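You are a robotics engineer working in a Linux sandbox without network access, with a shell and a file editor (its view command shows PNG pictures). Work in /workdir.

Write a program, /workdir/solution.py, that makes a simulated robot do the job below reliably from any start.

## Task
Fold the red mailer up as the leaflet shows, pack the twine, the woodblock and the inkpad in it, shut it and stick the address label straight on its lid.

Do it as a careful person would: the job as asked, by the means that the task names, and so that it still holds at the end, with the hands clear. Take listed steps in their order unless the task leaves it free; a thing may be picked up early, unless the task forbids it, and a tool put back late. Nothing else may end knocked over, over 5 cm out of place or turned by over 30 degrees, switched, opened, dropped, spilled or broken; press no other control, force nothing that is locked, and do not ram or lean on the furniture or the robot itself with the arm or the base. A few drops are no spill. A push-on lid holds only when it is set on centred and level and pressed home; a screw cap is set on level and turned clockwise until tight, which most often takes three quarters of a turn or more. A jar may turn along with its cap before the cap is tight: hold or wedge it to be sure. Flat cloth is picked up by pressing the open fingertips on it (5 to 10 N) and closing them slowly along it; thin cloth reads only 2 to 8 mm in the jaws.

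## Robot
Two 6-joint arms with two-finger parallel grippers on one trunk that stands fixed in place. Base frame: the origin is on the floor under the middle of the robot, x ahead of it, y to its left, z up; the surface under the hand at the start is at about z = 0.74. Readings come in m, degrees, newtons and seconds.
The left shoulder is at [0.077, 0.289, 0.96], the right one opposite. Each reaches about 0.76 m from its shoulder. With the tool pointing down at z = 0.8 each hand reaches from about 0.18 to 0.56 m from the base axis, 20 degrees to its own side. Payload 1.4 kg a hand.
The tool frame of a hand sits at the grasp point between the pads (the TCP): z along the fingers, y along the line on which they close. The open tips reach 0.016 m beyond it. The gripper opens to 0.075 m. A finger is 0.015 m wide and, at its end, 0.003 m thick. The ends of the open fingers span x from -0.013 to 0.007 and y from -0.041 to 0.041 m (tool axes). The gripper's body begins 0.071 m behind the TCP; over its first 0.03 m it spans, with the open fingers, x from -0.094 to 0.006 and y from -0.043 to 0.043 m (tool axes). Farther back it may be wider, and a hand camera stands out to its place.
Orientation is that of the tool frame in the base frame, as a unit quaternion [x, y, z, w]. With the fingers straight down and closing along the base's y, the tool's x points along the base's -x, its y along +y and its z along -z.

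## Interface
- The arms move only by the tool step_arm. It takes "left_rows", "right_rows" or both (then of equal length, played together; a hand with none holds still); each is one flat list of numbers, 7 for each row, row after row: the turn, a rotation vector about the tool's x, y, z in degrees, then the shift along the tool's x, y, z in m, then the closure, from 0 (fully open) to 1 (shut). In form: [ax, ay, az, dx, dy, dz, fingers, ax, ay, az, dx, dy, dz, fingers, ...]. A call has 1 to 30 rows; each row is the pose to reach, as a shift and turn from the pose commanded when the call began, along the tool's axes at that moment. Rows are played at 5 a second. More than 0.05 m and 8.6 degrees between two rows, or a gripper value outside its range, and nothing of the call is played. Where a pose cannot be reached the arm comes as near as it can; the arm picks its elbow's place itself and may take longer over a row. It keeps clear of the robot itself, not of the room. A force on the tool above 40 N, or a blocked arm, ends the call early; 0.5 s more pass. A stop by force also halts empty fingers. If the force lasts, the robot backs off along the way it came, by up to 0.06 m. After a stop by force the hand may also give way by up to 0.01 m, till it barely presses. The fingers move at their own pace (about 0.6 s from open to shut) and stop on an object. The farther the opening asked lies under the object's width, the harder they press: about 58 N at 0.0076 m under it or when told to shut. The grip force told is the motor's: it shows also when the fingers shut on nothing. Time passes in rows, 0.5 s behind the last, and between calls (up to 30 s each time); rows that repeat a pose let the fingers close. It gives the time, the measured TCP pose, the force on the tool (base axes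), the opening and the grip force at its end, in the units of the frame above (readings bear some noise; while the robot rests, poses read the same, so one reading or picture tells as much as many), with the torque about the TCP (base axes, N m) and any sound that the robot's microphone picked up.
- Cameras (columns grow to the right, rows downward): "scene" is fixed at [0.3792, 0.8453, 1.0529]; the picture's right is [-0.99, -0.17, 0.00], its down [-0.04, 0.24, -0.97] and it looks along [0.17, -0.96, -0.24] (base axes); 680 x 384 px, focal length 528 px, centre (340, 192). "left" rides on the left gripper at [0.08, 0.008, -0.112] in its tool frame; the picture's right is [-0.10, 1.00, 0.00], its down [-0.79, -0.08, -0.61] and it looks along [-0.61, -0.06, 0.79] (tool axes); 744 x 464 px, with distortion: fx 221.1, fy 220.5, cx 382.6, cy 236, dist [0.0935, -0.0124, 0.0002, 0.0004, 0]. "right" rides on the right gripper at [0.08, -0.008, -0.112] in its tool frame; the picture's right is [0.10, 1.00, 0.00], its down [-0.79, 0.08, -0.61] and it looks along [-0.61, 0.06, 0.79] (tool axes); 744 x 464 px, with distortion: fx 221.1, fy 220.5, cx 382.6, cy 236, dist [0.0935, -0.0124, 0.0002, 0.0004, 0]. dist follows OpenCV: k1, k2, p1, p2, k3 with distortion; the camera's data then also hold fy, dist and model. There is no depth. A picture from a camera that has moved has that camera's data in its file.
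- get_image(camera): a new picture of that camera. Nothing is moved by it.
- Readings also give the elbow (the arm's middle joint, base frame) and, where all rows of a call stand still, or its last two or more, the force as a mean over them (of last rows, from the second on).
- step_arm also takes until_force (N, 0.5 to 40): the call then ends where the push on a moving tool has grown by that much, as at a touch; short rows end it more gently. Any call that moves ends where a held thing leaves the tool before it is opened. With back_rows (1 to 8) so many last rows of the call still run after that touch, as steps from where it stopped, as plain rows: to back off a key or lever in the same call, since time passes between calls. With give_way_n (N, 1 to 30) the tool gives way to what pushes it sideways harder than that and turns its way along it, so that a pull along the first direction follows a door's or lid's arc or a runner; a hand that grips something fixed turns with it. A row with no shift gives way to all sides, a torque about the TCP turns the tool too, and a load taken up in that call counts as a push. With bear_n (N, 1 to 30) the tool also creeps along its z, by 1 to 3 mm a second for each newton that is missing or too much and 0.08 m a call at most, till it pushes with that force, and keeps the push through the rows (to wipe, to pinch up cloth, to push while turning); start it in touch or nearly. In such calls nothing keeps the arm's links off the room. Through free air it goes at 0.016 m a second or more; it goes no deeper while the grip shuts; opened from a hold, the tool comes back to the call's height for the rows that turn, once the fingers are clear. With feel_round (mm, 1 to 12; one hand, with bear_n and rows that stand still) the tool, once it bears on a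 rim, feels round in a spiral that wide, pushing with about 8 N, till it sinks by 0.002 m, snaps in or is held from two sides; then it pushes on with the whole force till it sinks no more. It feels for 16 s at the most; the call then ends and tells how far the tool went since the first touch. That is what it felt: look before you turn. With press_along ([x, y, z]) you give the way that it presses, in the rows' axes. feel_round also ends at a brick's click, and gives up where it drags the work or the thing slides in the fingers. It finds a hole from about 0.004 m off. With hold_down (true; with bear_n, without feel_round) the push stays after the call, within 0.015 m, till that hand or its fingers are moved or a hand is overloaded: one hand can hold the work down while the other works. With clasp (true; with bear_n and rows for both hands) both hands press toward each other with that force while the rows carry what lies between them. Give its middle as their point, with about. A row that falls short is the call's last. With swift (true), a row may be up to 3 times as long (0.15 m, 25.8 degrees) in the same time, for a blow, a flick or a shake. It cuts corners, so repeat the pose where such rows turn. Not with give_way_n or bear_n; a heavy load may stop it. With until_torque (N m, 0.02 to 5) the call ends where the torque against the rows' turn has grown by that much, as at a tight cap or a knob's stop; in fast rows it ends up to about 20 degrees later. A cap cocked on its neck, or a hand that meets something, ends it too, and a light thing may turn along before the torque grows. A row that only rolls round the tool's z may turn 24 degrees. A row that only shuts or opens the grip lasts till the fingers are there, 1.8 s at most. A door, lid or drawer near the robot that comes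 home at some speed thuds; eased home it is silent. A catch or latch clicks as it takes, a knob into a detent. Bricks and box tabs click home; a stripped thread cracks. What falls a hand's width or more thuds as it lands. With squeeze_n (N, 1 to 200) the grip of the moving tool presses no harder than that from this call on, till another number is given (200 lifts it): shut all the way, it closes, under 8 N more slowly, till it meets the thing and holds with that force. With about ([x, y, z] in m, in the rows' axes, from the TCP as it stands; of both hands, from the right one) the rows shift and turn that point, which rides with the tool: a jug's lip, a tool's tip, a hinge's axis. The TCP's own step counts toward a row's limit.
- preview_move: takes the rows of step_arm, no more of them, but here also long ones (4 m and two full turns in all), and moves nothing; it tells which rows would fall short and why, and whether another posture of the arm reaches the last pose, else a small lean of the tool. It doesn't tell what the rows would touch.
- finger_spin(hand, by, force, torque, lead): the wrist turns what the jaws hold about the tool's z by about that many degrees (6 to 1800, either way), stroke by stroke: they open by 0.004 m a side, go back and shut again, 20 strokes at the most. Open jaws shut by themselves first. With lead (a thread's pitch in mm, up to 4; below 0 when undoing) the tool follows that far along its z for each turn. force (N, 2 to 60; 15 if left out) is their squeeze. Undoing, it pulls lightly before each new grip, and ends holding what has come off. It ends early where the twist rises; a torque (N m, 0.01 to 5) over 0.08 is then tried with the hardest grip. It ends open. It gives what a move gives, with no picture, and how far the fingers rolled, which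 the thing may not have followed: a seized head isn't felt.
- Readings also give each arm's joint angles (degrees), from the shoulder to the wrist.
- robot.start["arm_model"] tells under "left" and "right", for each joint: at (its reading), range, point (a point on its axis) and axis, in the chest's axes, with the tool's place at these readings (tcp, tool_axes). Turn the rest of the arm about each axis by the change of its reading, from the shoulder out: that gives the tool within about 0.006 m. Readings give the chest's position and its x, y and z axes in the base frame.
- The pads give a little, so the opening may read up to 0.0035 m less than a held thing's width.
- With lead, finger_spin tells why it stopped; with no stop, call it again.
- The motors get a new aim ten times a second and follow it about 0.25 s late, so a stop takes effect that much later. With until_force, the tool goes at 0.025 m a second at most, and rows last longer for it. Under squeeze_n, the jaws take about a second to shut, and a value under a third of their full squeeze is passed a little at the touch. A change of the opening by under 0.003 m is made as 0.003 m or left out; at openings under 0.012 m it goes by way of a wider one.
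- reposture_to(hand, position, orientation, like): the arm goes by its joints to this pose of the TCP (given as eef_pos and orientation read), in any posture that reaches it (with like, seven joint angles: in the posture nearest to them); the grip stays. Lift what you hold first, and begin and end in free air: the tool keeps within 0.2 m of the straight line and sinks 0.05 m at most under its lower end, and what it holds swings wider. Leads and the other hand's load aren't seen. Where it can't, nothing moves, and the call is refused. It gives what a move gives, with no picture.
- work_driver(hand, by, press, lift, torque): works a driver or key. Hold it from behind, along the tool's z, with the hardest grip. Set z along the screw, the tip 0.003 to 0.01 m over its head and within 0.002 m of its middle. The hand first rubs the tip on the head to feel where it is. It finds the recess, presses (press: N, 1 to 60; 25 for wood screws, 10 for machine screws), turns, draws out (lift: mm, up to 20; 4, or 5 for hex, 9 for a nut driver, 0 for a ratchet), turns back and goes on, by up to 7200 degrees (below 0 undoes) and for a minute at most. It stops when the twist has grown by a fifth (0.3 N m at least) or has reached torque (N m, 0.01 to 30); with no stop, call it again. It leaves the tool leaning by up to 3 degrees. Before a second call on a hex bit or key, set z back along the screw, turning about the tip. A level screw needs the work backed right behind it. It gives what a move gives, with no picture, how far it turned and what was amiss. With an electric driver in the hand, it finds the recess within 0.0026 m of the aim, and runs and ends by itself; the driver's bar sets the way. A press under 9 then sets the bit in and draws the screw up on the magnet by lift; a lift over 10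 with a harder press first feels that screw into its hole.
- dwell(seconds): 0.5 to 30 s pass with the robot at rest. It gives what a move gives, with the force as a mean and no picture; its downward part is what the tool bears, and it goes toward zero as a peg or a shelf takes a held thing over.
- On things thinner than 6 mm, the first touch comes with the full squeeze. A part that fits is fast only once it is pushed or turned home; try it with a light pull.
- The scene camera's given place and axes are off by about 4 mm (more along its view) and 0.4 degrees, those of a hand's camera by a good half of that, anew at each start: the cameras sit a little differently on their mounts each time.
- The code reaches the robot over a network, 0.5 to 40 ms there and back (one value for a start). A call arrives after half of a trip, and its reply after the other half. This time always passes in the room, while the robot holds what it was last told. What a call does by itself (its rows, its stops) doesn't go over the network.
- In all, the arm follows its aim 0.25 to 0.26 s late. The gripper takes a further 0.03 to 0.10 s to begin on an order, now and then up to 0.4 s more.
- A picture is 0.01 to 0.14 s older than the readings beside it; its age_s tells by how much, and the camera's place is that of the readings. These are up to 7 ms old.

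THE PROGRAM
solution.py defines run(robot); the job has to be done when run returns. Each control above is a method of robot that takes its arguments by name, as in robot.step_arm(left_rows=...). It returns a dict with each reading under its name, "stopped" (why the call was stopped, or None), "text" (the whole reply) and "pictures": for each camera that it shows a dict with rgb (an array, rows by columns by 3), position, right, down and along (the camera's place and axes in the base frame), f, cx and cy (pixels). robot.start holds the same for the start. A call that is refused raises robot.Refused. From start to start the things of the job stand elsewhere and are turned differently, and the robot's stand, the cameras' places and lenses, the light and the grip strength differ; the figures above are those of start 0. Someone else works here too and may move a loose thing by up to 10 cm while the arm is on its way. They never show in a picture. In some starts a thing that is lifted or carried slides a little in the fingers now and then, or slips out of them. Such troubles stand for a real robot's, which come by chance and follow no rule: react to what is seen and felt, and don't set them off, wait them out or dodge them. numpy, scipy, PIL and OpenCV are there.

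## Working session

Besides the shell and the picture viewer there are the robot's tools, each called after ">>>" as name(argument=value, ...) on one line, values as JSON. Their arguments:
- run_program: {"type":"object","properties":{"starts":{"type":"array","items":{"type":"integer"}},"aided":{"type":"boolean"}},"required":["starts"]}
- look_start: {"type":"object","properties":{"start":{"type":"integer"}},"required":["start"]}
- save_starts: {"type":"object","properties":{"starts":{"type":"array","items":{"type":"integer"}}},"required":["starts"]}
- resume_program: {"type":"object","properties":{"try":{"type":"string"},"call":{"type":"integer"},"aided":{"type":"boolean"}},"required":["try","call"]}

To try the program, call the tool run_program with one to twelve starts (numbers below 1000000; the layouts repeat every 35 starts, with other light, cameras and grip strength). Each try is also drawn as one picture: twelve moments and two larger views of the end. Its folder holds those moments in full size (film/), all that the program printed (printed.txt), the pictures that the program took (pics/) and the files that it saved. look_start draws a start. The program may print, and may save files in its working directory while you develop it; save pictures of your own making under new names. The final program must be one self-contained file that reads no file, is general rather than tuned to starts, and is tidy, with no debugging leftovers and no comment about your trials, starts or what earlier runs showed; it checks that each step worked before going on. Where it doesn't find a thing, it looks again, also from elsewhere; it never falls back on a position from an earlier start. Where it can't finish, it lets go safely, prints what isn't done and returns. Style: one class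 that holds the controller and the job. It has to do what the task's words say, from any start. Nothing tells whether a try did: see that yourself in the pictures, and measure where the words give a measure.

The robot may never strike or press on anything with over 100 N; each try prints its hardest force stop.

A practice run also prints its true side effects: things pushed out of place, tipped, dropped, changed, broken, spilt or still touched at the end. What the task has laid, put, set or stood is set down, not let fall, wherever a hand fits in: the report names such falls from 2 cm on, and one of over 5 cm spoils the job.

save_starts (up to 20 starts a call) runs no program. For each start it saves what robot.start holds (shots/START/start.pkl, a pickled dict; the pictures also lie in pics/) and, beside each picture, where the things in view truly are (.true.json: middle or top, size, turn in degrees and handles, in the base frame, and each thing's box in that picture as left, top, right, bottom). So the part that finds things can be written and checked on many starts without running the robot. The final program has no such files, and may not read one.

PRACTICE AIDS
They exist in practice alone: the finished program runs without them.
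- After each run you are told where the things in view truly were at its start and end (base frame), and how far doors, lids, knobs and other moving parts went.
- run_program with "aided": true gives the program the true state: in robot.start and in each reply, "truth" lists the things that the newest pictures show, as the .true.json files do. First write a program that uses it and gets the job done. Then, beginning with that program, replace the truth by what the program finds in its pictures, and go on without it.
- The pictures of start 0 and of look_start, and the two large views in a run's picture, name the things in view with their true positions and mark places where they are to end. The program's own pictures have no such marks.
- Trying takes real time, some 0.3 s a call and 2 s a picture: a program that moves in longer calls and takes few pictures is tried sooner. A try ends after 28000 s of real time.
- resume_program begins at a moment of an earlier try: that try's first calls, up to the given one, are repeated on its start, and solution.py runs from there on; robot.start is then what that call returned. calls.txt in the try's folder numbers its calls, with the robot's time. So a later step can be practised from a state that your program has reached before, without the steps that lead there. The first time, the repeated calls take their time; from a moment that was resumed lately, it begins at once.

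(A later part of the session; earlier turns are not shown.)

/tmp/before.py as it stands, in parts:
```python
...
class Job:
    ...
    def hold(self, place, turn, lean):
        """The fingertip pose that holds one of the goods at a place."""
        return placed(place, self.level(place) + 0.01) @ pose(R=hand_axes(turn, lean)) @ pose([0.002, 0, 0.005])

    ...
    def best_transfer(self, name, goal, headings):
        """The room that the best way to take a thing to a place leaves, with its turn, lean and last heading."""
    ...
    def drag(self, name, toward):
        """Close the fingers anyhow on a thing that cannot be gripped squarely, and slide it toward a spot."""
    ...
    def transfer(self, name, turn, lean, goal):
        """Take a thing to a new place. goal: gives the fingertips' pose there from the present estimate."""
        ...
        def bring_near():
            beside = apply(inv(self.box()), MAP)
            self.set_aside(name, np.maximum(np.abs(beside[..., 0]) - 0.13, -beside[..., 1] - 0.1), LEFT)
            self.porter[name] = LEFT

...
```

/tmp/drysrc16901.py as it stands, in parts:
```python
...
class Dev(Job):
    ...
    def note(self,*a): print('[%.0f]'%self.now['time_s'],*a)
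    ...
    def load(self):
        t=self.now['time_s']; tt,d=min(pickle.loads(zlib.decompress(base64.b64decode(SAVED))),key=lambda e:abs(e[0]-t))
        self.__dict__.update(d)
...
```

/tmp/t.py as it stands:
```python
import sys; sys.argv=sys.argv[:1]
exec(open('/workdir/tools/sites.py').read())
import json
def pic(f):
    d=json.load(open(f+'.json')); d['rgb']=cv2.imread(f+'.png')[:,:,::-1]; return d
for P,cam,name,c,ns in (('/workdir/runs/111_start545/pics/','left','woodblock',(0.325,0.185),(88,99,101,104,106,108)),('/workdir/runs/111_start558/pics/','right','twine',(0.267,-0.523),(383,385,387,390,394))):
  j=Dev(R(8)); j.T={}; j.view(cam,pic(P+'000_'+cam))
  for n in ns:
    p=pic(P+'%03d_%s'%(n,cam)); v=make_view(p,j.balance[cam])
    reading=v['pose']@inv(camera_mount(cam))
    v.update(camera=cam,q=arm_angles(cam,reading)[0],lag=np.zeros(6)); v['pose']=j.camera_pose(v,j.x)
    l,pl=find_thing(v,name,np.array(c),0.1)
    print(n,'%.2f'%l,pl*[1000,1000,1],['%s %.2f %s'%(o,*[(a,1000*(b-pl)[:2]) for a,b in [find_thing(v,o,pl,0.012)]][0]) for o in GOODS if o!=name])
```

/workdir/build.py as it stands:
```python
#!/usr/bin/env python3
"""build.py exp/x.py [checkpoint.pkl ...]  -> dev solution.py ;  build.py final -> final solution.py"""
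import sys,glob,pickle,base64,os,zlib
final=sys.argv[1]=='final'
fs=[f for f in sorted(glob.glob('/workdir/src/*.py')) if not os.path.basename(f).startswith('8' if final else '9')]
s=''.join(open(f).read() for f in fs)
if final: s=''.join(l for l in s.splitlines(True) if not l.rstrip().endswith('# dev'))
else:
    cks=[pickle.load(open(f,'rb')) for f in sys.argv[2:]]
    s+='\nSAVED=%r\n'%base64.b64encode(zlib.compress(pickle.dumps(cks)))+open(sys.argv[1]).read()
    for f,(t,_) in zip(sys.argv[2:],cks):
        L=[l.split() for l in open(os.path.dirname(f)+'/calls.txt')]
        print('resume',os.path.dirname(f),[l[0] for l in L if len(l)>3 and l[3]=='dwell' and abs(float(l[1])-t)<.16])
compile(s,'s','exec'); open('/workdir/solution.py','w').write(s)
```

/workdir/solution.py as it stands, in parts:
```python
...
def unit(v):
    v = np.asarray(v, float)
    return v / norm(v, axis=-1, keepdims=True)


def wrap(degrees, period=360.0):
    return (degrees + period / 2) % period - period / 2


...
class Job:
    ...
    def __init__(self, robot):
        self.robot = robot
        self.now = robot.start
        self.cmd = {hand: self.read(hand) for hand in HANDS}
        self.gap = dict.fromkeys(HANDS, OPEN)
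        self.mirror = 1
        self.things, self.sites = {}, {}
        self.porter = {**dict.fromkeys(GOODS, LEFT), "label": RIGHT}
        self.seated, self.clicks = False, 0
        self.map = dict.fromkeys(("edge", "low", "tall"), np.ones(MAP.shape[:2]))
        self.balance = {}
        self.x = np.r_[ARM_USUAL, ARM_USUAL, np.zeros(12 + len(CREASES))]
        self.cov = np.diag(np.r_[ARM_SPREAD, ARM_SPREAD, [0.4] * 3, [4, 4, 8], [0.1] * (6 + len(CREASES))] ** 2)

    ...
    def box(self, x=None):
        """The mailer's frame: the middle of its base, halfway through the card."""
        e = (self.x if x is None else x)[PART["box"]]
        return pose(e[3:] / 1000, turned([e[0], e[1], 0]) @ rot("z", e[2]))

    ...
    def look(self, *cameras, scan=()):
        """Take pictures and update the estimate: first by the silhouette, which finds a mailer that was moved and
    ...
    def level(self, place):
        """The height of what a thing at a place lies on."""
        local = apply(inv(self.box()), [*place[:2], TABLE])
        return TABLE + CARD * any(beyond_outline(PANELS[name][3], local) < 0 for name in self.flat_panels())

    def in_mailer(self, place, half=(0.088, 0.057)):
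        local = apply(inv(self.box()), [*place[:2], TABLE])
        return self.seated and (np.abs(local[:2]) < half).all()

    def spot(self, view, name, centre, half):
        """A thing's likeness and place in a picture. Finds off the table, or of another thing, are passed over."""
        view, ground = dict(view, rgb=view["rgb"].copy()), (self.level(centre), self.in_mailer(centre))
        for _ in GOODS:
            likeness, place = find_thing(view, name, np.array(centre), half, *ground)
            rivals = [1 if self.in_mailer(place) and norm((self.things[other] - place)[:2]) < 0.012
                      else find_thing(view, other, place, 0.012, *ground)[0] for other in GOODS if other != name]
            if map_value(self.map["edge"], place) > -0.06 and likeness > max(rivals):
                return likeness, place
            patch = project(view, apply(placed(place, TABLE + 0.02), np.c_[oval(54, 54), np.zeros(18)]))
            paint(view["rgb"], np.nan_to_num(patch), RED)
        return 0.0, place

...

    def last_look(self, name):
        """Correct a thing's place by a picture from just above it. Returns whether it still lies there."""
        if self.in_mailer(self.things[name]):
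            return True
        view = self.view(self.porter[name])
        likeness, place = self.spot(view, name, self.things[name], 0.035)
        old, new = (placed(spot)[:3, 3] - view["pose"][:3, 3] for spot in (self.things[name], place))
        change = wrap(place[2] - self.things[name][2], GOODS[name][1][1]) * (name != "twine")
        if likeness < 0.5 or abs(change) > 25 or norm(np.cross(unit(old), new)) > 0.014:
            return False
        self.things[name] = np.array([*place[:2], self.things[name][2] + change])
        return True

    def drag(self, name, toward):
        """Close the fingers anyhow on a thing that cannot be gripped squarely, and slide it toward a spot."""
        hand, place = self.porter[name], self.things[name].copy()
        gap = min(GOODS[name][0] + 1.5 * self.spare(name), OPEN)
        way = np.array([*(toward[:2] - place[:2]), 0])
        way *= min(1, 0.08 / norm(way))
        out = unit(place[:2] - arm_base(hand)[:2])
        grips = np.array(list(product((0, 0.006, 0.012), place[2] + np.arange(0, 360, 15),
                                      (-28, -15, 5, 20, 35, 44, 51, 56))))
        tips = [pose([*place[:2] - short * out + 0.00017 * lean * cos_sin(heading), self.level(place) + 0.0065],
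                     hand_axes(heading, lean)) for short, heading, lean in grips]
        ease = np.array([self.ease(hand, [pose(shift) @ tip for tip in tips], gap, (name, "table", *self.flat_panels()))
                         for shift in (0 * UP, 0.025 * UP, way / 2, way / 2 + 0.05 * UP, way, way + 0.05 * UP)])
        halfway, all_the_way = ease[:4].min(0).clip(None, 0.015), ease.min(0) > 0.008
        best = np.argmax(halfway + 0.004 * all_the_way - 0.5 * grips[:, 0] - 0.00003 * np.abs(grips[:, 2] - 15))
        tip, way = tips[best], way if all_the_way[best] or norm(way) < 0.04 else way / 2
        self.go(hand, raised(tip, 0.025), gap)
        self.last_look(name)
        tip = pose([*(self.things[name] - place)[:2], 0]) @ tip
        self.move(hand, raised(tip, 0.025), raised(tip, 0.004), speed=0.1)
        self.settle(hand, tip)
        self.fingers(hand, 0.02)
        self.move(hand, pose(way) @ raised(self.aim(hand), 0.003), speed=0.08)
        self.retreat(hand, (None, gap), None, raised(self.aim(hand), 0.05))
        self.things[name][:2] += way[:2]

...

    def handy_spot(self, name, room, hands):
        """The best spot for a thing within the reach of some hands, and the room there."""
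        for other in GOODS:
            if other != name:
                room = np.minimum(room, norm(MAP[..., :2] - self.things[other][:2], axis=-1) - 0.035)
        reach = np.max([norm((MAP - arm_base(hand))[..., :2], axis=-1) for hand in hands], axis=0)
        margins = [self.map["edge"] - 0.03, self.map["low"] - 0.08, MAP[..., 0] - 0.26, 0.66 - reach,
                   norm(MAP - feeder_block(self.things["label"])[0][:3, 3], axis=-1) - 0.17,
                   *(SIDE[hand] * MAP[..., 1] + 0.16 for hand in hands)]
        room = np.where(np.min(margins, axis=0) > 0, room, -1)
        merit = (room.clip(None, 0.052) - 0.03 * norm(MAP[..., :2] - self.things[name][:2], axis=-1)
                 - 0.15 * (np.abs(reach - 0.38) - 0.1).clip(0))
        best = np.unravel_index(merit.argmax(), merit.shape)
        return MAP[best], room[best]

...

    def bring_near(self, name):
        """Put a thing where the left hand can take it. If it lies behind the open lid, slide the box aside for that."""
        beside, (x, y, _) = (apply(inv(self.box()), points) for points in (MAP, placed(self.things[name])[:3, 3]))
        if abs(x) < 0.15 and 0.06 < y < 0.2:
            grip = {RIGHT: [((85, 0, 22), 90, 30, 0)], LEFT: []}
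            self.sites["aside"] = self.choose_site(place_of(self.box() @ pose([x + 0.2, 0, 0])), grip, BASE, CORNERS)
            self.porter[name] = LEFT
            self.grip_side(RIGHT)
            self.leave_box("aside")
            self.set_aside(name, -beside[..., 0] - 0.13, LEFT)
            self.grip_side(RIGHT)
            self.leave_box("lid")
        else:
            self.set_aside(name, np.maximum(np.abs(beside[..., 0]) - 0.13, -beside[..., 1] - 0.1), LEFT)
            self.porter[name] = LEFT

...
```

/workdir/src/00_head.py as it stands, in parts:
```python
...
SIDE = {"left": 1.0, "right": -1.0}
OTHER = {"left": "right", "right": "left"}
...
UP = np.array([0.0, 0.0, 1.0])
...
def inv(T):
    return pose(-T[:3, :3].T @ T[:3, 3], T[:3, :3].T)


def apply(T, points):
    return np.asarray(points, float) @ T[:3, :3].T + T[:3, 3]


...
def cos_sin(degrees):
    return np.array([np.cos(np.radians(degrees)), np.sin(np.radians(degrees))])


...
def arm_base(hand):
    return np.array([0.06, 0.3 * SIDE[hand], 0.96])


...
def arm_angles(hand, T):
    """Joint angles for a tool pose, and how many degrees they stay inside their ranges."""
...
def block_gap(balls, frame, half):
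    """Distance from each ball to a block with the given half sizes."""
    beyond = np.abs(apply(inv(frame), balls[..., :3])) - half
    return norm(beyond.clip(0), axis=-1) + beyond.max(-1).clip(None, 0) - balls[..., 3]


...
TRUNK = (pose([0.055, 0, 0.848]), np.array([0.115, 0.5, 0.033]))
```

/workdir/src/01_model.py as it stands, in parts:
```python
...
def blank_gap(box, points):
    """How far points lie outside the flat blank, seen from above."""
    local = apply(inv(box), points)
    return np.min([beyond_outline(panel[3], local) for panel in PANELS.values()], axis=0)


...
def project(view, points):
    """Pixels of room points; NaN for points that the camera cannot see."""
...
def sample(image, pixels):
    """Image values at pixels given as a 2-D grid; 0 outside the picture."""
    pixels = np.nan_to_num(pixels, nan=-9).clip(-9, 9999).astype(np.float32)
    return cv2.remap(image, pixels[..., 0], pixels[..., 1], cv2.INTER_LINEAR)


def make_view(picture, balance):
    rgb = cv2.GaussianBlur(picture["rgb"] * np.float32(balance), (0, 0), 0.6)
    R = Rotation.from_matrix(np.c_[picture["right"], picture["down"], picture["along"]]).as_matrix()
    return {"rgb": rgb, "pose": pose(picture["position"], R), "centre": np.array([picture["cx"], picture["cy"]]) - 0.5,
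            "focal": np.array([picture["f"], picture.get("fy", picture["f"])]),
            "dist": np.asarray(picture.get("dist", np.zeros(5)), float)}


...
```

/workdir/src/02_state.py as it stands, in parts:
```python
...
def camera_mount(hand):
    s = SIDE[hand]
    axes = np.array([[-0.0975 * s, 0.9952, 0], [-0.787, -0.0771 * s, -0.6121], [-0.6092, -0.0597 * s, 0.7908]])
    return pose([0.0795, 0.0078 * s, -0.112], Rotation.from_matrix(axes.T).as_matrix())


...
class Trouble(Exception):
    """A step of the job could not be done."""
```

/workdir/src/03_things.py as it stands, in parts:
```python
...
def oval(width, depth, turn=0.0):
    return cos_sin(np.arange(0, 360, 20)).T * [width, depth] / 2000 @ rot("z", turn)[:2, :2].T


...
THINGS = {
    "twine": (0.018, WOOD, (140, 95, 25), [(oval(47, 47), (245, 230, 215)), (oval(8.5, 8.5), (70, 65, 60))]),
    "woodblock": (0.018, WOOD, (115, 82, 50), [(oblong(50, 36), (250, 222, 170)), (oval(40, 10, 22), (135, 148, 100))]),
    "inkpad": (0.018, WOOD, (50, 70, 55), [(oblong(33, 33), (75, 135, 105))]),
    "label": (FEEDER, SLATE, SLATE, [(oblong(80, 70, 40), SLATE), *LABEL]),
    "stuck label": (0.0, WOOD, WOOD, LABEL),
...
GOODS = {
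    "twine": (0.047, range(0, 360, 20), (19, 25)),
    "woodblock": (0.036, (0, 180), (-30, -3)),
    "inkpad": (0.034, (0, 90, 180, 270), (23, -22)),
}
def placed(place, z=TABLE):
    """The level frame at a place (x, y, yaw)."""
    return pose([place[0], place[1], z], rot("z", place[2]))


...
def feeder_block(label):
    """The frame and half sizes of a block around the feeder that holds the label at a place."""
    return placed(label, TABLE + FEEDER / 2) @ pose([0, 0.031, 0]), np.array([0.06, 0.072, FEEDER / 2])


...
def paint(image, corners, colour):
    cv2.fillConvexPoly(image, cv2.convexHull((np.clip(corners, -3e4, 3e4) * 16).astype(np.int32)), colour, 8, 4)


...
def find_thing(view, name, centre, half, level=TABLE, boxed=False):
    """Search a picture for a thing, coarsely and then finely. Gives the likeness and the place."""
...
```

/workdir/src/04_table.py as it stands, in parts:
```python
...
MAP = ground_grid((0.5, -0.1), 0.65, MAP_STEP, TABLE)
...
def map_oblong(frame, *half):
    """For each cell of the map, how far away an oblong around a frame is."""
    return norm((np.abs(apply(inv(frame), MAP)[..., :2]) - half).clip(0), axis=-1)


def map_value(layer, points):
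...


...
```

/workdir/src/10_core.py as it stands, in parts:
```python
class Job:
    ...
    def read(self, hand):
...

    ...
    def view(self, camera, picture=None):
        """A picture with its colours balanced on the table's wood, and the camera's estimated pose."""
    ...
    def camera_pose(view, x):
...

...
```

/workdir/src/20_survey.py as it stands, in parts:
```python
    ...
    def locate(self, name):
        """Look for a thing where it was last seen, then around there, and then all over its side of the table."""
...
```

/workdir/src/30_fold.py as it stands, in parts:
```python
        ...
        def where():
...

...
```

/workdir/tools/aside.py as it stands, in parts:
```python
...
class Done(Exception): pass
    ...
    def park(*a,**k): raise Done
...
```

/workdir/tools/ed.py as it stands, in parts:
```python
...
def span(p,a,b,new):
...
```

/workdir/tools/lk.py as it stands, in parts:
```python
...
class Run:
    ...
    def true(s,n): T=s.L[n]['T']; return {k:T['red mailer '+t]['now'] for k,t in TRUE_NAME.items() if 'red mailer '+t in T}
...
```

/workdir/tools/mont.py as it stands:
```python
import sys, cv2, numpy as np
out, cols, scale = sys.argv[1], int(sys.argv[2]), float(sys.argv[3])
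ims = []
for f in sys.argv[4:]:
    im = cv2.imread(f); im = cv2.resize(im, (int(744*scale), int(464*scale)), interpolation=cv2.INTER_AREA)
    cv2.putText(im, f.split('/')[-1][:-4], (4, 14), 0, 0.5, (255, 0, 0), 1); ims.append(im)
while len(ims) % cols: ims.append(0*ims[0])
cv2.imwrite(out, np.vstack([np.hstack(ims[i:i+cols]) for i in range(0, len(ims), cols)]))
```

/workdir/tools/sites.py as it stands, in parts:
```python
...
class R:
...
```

```bash
cd /workdir; python3 - <<'E'
import sys; sys.path.insert(0,'tools'); from ed import *
span('25_goods','    def handy_spot(','    def bring_near(','''    def elbow_room(self, name):
        """For each cell of the map, the room that a thing would have there beside the other goods and fixed things."""
        cells = np.concatenate([MAP + 0.01 * UP, 0 * MAP[..., :1]], -1)
        others = [norm(MAP[..., :2] - self.things[other][:2], axis=-1) for other in GOODS if other != name]
        return np.min([*others, self.map["low"] - 0.005, map_oblong(TRUNK[0], *TRUNK[1][:2]) - 0.015,
                       block_gap(cells, *feeder_block(self.things["label"])) - 0.015], axis=0) - 0.035

    def handy_spot(self, name, room, hands):
        """The best spot for a thing within the reach of some hands, and the room there."""
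        reach = np.max([norm((MAP - arm_base(hand))[..., :2], axis=-1) for hand in hands], axis=0)
        margins = [self.map["edge"] - 0.03, 0.66 - reach, *(SIDE[hand] * MAP[..., 1] + 0.16 for hand in hands)]
        room = np.where(np.min(margins, axis=0) > 0, np.minimum(room, self.elbow_room(name)), -1)
        merit = (room.clip(None, 0.052) - 0.03 * norm(MAP[..., :2] - self.things[name][:2], axis=-1)
                 - 0.15 * (np.abs(reach - 0.38) - 0.1).clip(0))
        best = np.unravel_index(merit.argmax(), merit.shape)
        return MAP[best], room[best]

    def nearer_spot(self, name, room):
        """Where a short drag takes a thing into easier reach, clear of other things and of the table's edge."""
        start = self.things[name][:2]
        ends = start + 0.08 * cos_sin(np.arange(0, 360, 10)).T
        free = np.min([self.elbow_room(name), self.map["edge"], room + 0.02 + (not self.seated)], axis=0)
        merit = sum(map_value(free, start + share * (ends - start)).clip(None, 0.04) for share in (0.5, 1))
        return ends[np.argmax(merit - 0.6 * norm(ends - [0.4, 0.22 * SIDE[self.porter[name]]], axis=1))]

    def set_aside(self, name, room, *others):
        """Move a thing to a spot that is handy, also for other hands.

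        room: for each cell of the map, how far it is from where the thing must not be."""
        hand = self.porter[name]
        self.park(OTHER[hand])
        for _ in range(9):
            self.locate(name)
            goal = (*self.handy_spot(name, room, (hand, *others))[0][:2], 0)
            ease, turn, lean, heading = self.best_transfer(name, goal, range(-90, 91, 30))
            self.note('aside', name, np.array(goal) * 1000, 'room %.3f ease %.3f' % (map_value(room, goal), ease), turn, lean, heading)  # dev
            if ease < 0.004:
                self.drag(name, self.nearer_spot(name, room))
            elif self.transfer(name, turn, lean, lambda: self.hold(goal, heading, lean)):
                self.things[name][2] = heading - turn
                return
        raise Trouble(f"the {name} could not be moved")

''')
E
python3 tools/aside.py 112_558 112_545 086_173 086_138
```

```text
112_558 33 | twi>r(240,-730) r195/52 e60/45 | ink>r(260,-525) r43/43 e54/44 | woo>r(175,-750) r213/30 e71/29
112_545 20 | ink>l(555,215) r54/54 e39/60 | twi>l(290,215) r55/52 e86/44 | woo>l(260,150) r35/35 e17/25
086_173 33 | twi>r(235,-720) r186/52 e60/50 | woo>r(260,-525) r44/41 e70/41 | ink>r(170,-750) r214/34 e55/30
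086_138 33 | twi>r(265,-555) r49/49 e60/36 | ink>r(270,-705) r150/52 e54/54 | woo>r(205,-750) r176/44 e70/41
```

View /tmp/m.png

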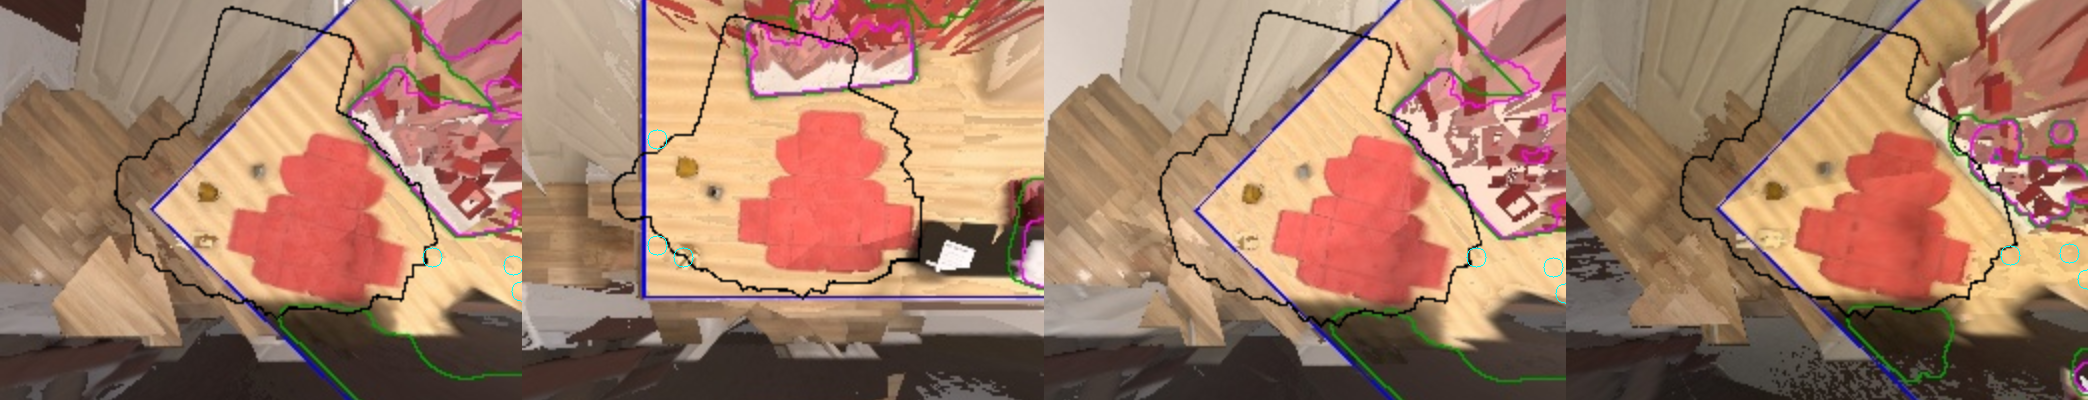

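```bash
cd /workdir; python3 - <<'E'
import json,glob,cv2,numpy as np
T={}
for f in glob.glob('shots/33/pics/*.true.json')+glob.glob('runs/112_start558/pics/*.true.json'):
    d=json.load(open(f))
    for t in (d if isinstance(d,list) else d.get('things',[])):
        if 'centre' in t: T[t['name']]=t
for n,t in T.items(): print(n,np.round(t['centre'],3),t.get('size'),t.get('yaw'))
ims=[cv2.resize(cv2.imread(f'runs/{r}/map.jpg'),None,fx=3,fy=3) for r in ('112_start558','086_start138')]
for im in ims:
  for x,y in ((.24,-.73),(.26,-.525),(.175,-.75)):
    cv2.circle(im,(int((0.55-y)/.005*3),int((1.15-x)/.005*3)),14,(255,255,0),1)
cv2.imwrite('/tmp/m.png',np.hstack(ims))
E
```

```text
red mailer [ 0.284 -0.236  0.741] [0.176, 0.113, 0.003] -103.0
twine [0.422 0.033 0.749] [0.047, 0.047, 0.018] 81.0
woodblock [0.305 0.047 0.749] [0.05, 0.036, 0.018] 85.0
inkpad [ 0.477 -0.094  0.749] [0.034, 0.034, 0.018] -172.0
address label [ 0.079 -0.589  0.815] [0.06, 0.08, 0.0] -140.0
red mailer right outer wall [ 0.258 -0.351  0.741] None None
red mailer right wall top [ 0.251 -0.382  0.741] None None
red mailer right front ear [ 0.178 -0.324  0.741] None None
red mailer front wall [ 0.201 -0.217  0.741] None None
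red mailer right back ear [ 0.342 -0.362  0.741] None None
red mailer right inner wall [ 0.243 -0.413  0.741] None None
red mailer back wall [ 0.368 -0.256  0.741] None None
red mailer right lid wing [ 0.428 -0.37   0.741] None None
red mailer left outer wall [ 0.311 -0.122  0.741] None None
red mailer left front ear [ 0.227 -0.11   0.741] None None
```

View /tmp/m.png

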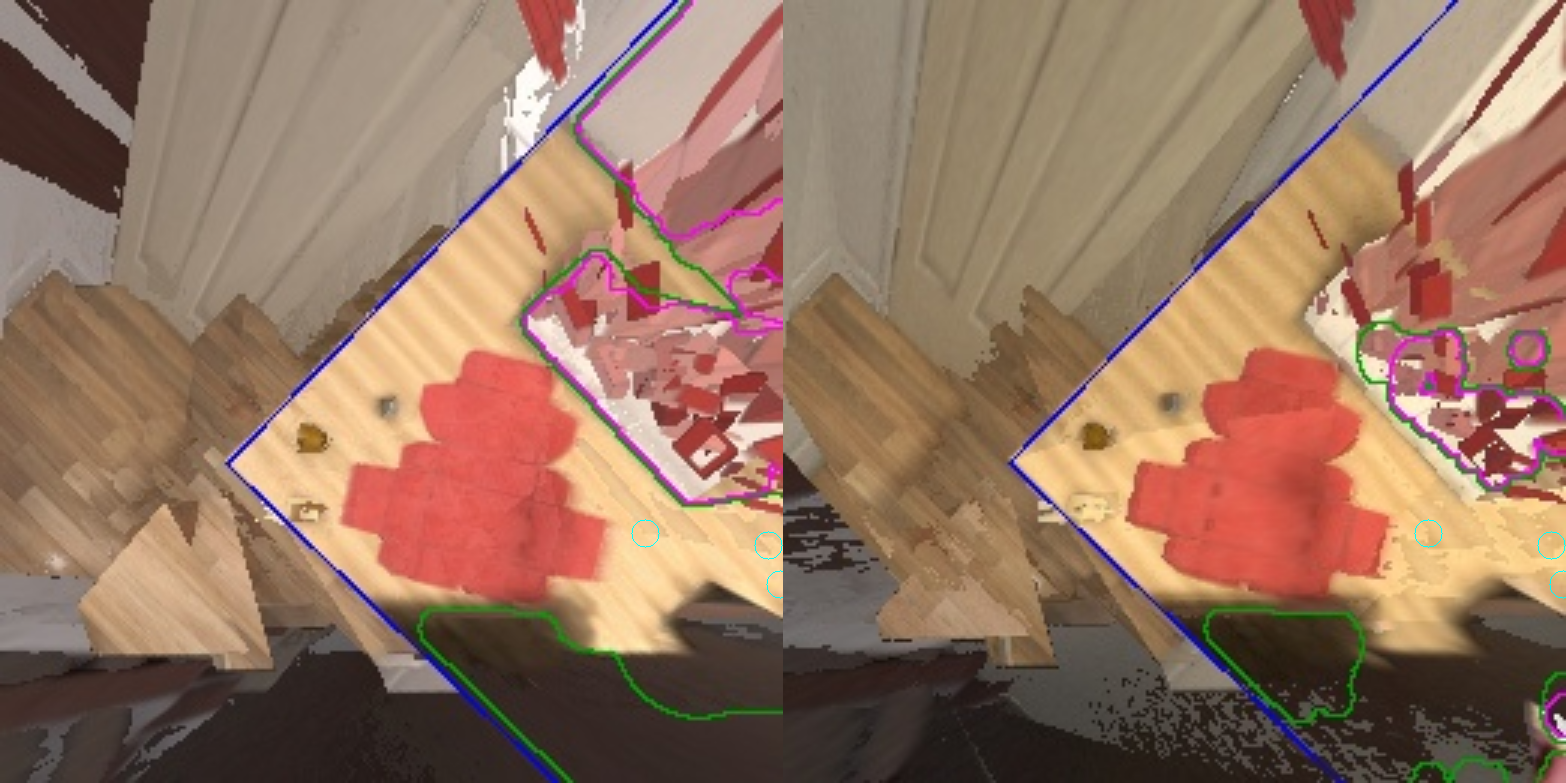

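```bash
cd /workdir; python3 - <<'E'
import sys; sys.path.insert(0,'tools'); from ed import *
sub('25_goods',('''        margins = [self.map["edge"] - 0.03, 0.66 - reach, *(SIDE[hand] * MAP[..., 1] + 0.16 for hand in hands)]
''','''        margins = [self.map["edge"] - 0.03, 0.66 - reach, 0.73 - np.abs(MAP[..., 1]),
                   *(SIDE[hand] * MAP[..., 1] + 0.16 for hand in hands)]
'''))
E
python3 tools/aside.py 112_558 112_545 086_173 086_138; (python3 tools/aside.py $(cat /tmp/A) > /tmp/a1.txt &  python3 tools/aside.py $(cat /tmp/B) > /tmp/b1.txt; wait); cat /tmp/a0.txt /tmp/b0.txt > /tmp/0; cat /tmp/a1.txt /tmp/b1.txt | diff /tmp/0 - | grep '^>'
```

```text
112_558 33 | twi>r(240,-725) r191/51 e60/47 | ink>r(260,-525) r43/43 e54/44 | woo>r(250,-585) r87/24 e71/21
112_545 20 | ink>l(555,215) r54/54 e39/60 | twi>l(290,215) r55/52 e86/44 | woo>l(260,150) r35/35 e17/25
086_173 33 | twi>r(235,-720) r186/52 e60/50 | woo>r(260,-525) r44/41 e70/41 | ink>r(245,-585) r88/24 e55/22
086_138 33 | twi>r(265,-555) r49/49 e60/36 | ink>r(270,-705) r150/52 e54/54 | woo>r(660,-350) r52/52 e70/21
> 085_118 13 | woo>l(555,215) r53/53 e22/105 | ink>l(270,215) r47/47 e61/48 | twi>l(615,150) r55/53 e29/14
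> 086_138 33 | twi>r(265,-555) r49/49 e60/36 | ink>r(270,-705) r150/52 e54/54 | woo>r(660,-350) r52/52 e70/21
> 086_173 33 | twi>r(235,-720) r186/52 e60/50 | woo>r(260,-525) r44/41 e70/41 | ink>r(245,-585) r88/24 e55/22
> 083_69 34 | twi>l(290,215) r55/55 e58/57 | ink>l(585,215) r54/54 e56/77 | woo>l(260,150) r35/35 e75/19
```

```bash
cd /workdir; python3 tools/mont.py /tmp/m.png 3 0.8 runs/111_start545/pics/{099,101,104}_left.png runs/111_start558/pics/{383,385,387}_right.png; python3 /tmp/t.py
```

```text
88 0.78 [262 138 137] ['twine 0.38 [-2 1]', 'inkpad 0.26 [-5 8]']
99 0.62 [324 186 117] ['twine 0.28 [0 1]', 'inkpad 0.24 [5 -6]']
101 0.59 [326 186 118] ['twine 0.28 [0 1]', 'inkpad 0.23 [4 -7]']
104 0.80 [324 188 115] ['twine 0.39 [-2 -2]', 'inkpad 0.31 [3 -3]']
106 0.66 [326 186 115] ['twine 0.29 [-1 0]', 'inkpad 0.23 [5 -7]']
108 0.28 [408 282 20] ['twine 0.22 [-7 -5]', 'inkpad 0.22 [2 6]']
383 0.67 [273 -538 0] ['woodblock 0.46 [1 0]', 'inkpad 0.36 [-1 -4]']
385 0.68 [272 -538 0] ['woodblock 0.46 [1 0]', 'inkpad 0.37 [-2 -4]']
387 0.51 [269 -535 0] ['woodblock 0.50 [1 0]', 'inkpad 0.52 [16 5]']
390 0.67 [274 -538 0] ['woodblock 0.45 [1 0]', 'inkpad 0.37 [-2 -3]']
394 0.51 [268 -537 0] ['woodblock 0.49 [2 0]', 'inkpad 0.51 [17 4]']
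```

View /tmp/m.png

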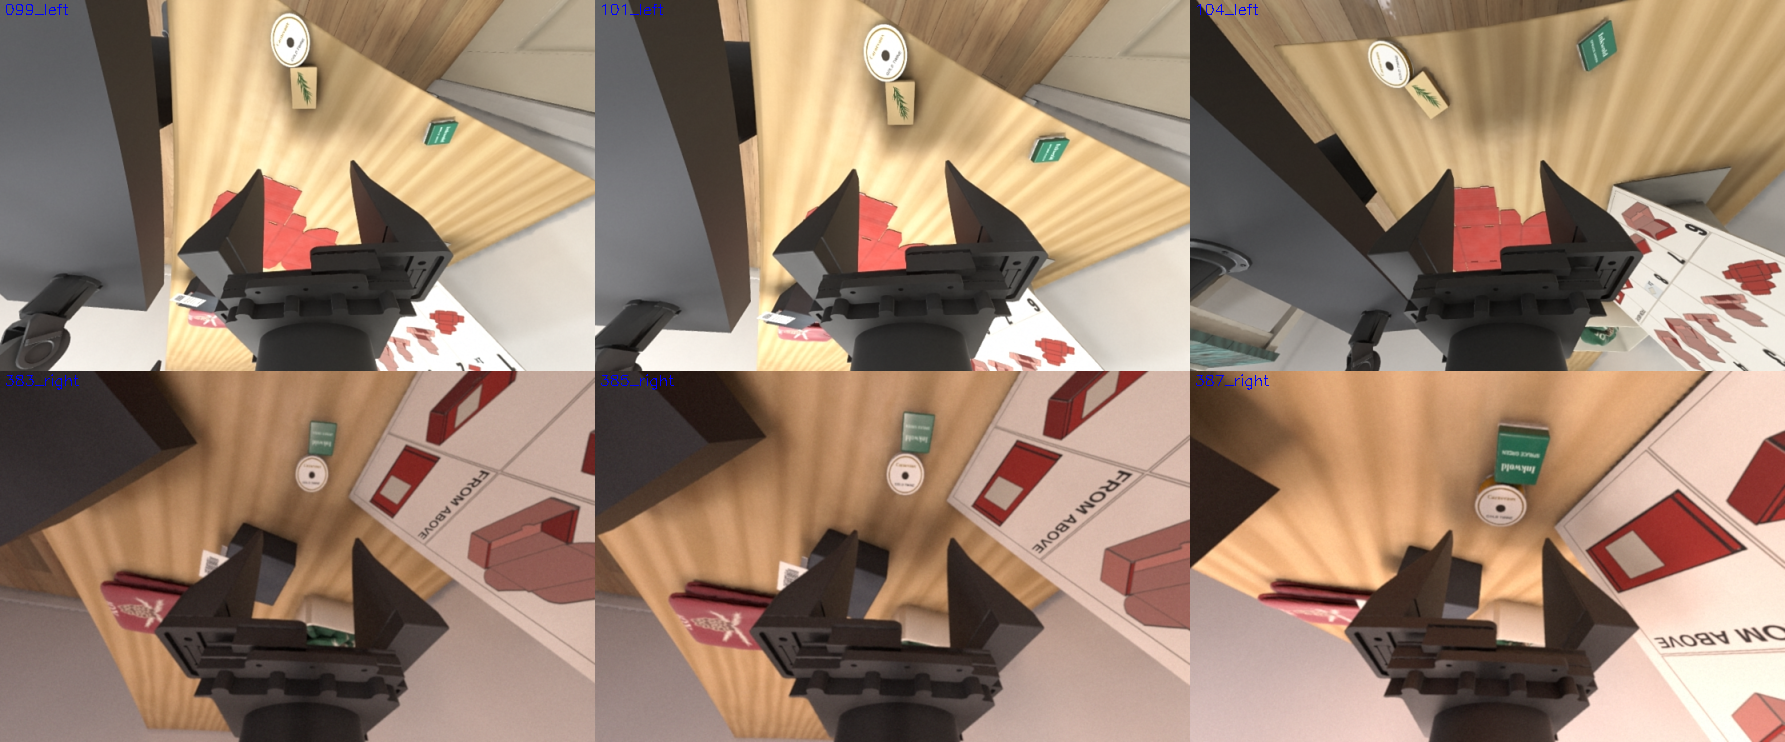

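```bash
cd /workdir; cat > /tmp/t2.py <<'E'
import sys; sys.argv=sys.argv[:1]
exec(open('/workdir/tools/sites.py').read())
import json
def pic(f):
    d=json.load(open(f+'.json')); d['rgb']=cv2.imread(f+'.png')[:,:,::-1]; return d
ims=[]
for P,cam,name,c,o,oc,ns in (('/workdir/runs/111_start545/pics/','left','woodblock',(0.325,0.185),'twine',(0.3,0.225),(99,101,104,106,108)),('/workdir/runs/111_start558/pics/','right','twine',(0.27,-0.535),'inkpad',(0.295,-0.5),(383,385,387,390,394)),('/workdir/runs/111_start558/pics/','right','inkpad',(0.295,-0.5),'twine',(0.27,-0.535),(383,385,387))):
  j=Dev(R(8)); j.T={}; j.view(cam,pic(P+'000_'+cam))
  for n in ns:
    p=pic(P+'%03d_%s'%(n,cam)); v=make_view(p,j.balance[cam])
    reading=v['pose']@inv(camera_mount(cam))
    v.update(camera=cam,q=arm_angles(cam,reading)[0],lag=np.zeros(6)); v['pose']=j.camera_pose(v,j.x)
    l,pl=find_thing(v,name,np.array(c),0.035)
    lo,po=find_thing(v,o,np.array(oc),0.02)
    out=THINGS[o][3][0][0]*1.15
    patch=project(v,apply(placed(po),np.r_[np.c_[out,np.zeros(len(out))],np.c_[out,np.full(len(out),.018)]]))
    ring=project(v,apply(placed(po),np.c_[oval(70,70),np.zeros(18)]))
    col=np.median(sample(v['rgb'],ring[None]),axis=(0,1))
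    paint(v['rgb'],np.nan_to_num(patch),tuple(map(float,col)))
    l2,p2=find_thing(v,name,np.array(c),0.035)
    print(n,'%.2f'%l,pl*[1000,1000,1],'nb %.2f'%lo,po*[1000,1000,1],'-> %.2f'%l2,p2*[1000,1000,1],['%s %.2f'%(o,find_thing(v,o,p2,0.012)[0]) for o in GOODS if o!=name])
    if n in(108,387): ims.append(v['rgb'][:,:,::-1].clip(0,255).astype(np.uint8))
cv2.imwrite('/tmp/m.png',np.hstack(ims[:2]))
E
python3 /tmp/t2.py
```

```text
99 0.62 [324 186 117] nb 0.86 [290 225 0] -> 0.80 [323 188 113] ['twine 0.36', 'inkpad 0.28']
101 0.59 [326 186 118] nb 0.85 [291 225 0] -> 0.79 [325 188 114] ['twine 0.37', 'inkpad 0.26']
104 0.80 [324 188 115] nb 0.79 [288 227 0] -> 0.90 [322 189 114] ['twine 0.42', 'inkpad 0.33']
106 0.66 [326 186 115] nb 0.83 [292 224 0] -> 0.84 [324 187 112] ['twine 0.37', 'inkpad 0.26']
108 0.47 [295 221 116] nb 0.71 [292 222 0] -> 0.48 [326 184 109] ['twine 0.14', 'inkpad 0.33']
383 0.67 [273 -538 0] nb 0.77 [305 -507 58] -> 0.85 [274 -537 0] ['woodblock 0.55', 'inkpad 0.41']
385 0.68 [272 -538 0] nb 0.77 [304 -507 57] -> 0.86 [273 -537 0] ['woodblock 0.53', 'inkpad 0.41']
387 0.51 [269 -535 0] nb 0.89 [302 -504 57] -> 0.70 [271 -534 0] ['woodblock 0.55', 'inkpad 0.30']
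390 0.67 [274 -538 0] nb 0.78 [306 -507 55] -> 0.85 [274 -537 0] ['woodblock 0.52', 'inkpad 0.42']
394 0.51 [268 -537 0] nb 0.89 [302 -506 58] -> 0.70 [271 -535 0] ['woodblock 0.55', 'inkpad 0.30']
383 0.77 [305 -507 58] nb 0.67 [273 -538 0] -> 0.82 [305 -507 55] ['twine 0.45', 'woodblock 0.49']
385 0.77 [304 -507 57] nb 0.68 [272 -538 0] -> 0.82 [304 -506 54] ['twine 0.42', 'woodblock 0.43']
387 0.89 [302 -504 57] nb 0.51 [269 -535 0] -> 0.82 [303 -503 54] ['twine 0.20', 'woodblock 0.25']
```

View /tmp/m.png

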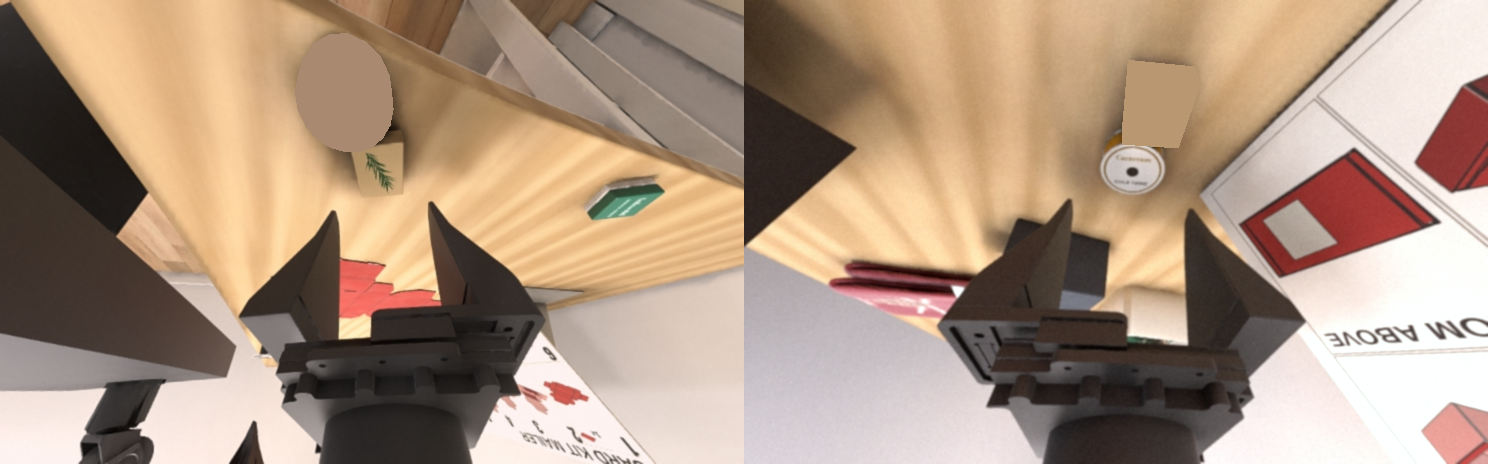

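```bash
cd /workdir; python3 - <<'E'
import sys; sys.path.insert(0,'tools'); from ed import *
sub('20_survey',('''    def spot(self, view, name, centre, half):
''','''    def paint_over(self, view, name):
        """Hide a thing in a picture if it lies where it was last seen, so that it does not spoil a neighbour's look."""
        likeness, place = find_thing(view, name, self.things[name], 0.015, self.level(self.things[name]))
        body = [(*corner, z) for corner in 1.15 * THINGS[name][3][0][0] for z in (0, THINGS[name][0])]
        patch, ring = (project(view, apply(placed(place), part)) for part in (body, np.c_[oval(70, 70), np.zeros(18)]))
        if likeness > 0.65:
            paint(view["rgb"], np.nan_to_num(patch), np.median(sample(view["rgb"], ring[None]), (0, 1)).tolist())

    def spot(self, view, name, centre, half):
'''),('''self.in_mailer(centre))
        for _ in GOODS:
''','''self.in_mailer(centre))
        for other in GOODS:
            if other != name and other in self.things and not self.in_mailer(self.things[other]):
                self.paint_over(view, other)
        for _ in GOODS:
'''))
span('25_goods','    def last_look(','    def drag(','''    def last_look(self, name):
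        """Correct a thing's place by a picture from just above it. Returns whether it still lies there.

        If it was missed there before and then found there again, it is only the hand's shadow that hides it."""
        if self.in_mailer(self.things[name]):
            return True
        view = self.view(self.porter[name])
        likeness, place = self.spot(view, name, self.things[name], 0.035)
        old, new = (placed(spot)[:3, 3] - view["pose"][:3, 3] for spot in (self.things[name], place))
        change = wrap(place[2] - self.things[name][2], GOODS[name][1][1]) * (name != "twine")
        if likeness < 0.5 or abs(change) > 25 or norm(np.cross(unit(old), new)) > 0.014:
            before, self.missed[name] = self.missed.get(name, np.inf), self.things[name][:2].copy()
            return norm(self.missed[name] - before) < 0.01
        self.things[name] = np.array([*place[:2], self.things[name][2] + change])
        return True

''')
sub('10_core',("self.things, self.sites = {}, {}","self.things, self.missed, self.sites = {}, {}, {}"))
E
grep -n "def sample" -A10 src/01_model.py; grep -n "def project" -A14 src/01_model.py; python3 build.py final; awk 'length>120' solution.py; python3 -m pyflakes solution.py 2>/dev/null; python3 - <<'E'
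import sys; sys.argv=sys.argv[:1]
exec(open('/workdir/tools/sites.py').read())
j=load('112_start545',1); j.T={}
print(j.things)
j.things['twine']=np.array([.29,.222,0]); j.things['inkpad']=np.array([.555,.215,0])
print(1000*j.nearer_spot('woodblock',blank_gap(j.box(),MAP)))
E
```

```text
122:def sample(image, pixels):
123-    """Image values at pixels given as a 2-D grid; 0 outside the picture."""
124-    pixels = np.nan_to_num(pixels, nan=-9).clip(-9, 9999).astype(np.float32)
125-    return cv2.remap(image, pixels[..., 0], pixels[..., 1], cv2.INTER_LINEAR)
126-
127-
128-def make_view(picture, balance):
129-    rgb = cv2.GaussianBlur(picture["rgb"] * np.float32(balance), (0, 0), 0.6)
130-    R = Rotation.from_matrix(np.c_[picture["right"], picture["down"], picture["along"]]).as_matrix()
131-    return {"rgb": rgb, "pose": pose(picture["position"], R), "centre": np.array([picture["cx"], picture["cy"]]) - 0.5,
132-            "focal": np.array([picture["f"], picture.get("fy", picture["f"])]),
111:def project(view, points):
112-    """Pixels of room points; NaN for points that the camera cannot see."""
113-    local = apply(inv(view["pose"]), points)
114-    flat = local[..., :2] / np.where(local[..., 2:] > 0.01, local[..., 2:], np.nan)
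115-    r2 = (flat ** 2).sum(-1, keepdims=True)
116-    k1, k2, p1, p2, k3 = view["dist"]
117-    gain = np.where(r2 < 4.5, 1 + r2 * (k1 + r2 * (k2 + r2 * k3)), np.nan)
118-    skew = np.array([p2, p1])
119-    return (flat * (gain + 2 * (flat @ skew)[..., None]) + r2 * skew) * view["focal"] + view["centre"]
120-
121-
122-def sample(image, pixels):
123-    """Image values at pixels given as a 2-D grid; 0 outside the picture."""
124-    pixels = np.nan_to_num(pixels, nan=-9).clip(-9, 9999).astype(np.float32)
125-    return cv2.remap(image, pixels[..., 0], pixels[..., 1], cv2.INTER_LINEAR)
{'twine': array([0, 0, 0]), 'woodblock': array([0, 0, 136]), 'inkpad': array([0, 0, 71]), 'label': array([0, -0, 250])}
[338 160]
```

```bash
cd /workdir; python3 - <<'E'
import sys; sys.path.insert(0,'tools'); from ed import *
sub('25_goods',("def nearer_spot(self, name, room):","def nearer_spot(self, name):"),
('''        free = np.min([self.elbow_room(name), self.map["edge"], room + 0.02 + (not self.seated)], axis=0)
''','''        mailer = map_oblong(self.box(), 0.11, 0.08) if self.seated else blank_gap(self.box(), MAP).clip(0) + 0.025
        free = np.min([self.elbow_room(name), self.map["edge"], mailer], axis=0)
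'''),("self.nearer_spot(name, room)","self.nearer_spot(name)"))
E
python3 build.py final; awk 'length>120' solution.py; python3 - <<'E'
import sys; sys.argv=sys.argv[:1]
exec(open('/workdir/tools/sites.py').read())
for run,name in (('112_start545','woodblock'),('085_start120','woodblock'),('090_start166','twine'),('090_start165','woodblock')):
    j=load(run,1); j.T={}
    print(run,{n:1000*p[:2] for n,p in j.things.items()},1000*j.nearer_spot(name))
E
cp solution.py bak/final_113.py; cp -r src bak/src_113
```

```text
112_start545 {'twine': array([478, 130]), 'woodblock': array([263, 132]), 'inkpad': array([420, 66]), 'label': array([239, -460])} [332 172]
085_start120 {'twine': array([534, 224]), 'woodblock': array([221, 202]), 'inkpad': array([407, 159]), 'label': array([353, -435])} [300 216]
090_start166 {'twine': array([219, 308]), 'woodblock': array([429, 360]), 'inkpad': array([428, 288]), 'label': array([503, -255])} [298 294]
090_start165 {'twine': array([378, 248]), 'woodblock': array([509, 268]), 'inkpad': array([486, 334]), 'label': array([412, -362])} [447 216]
```

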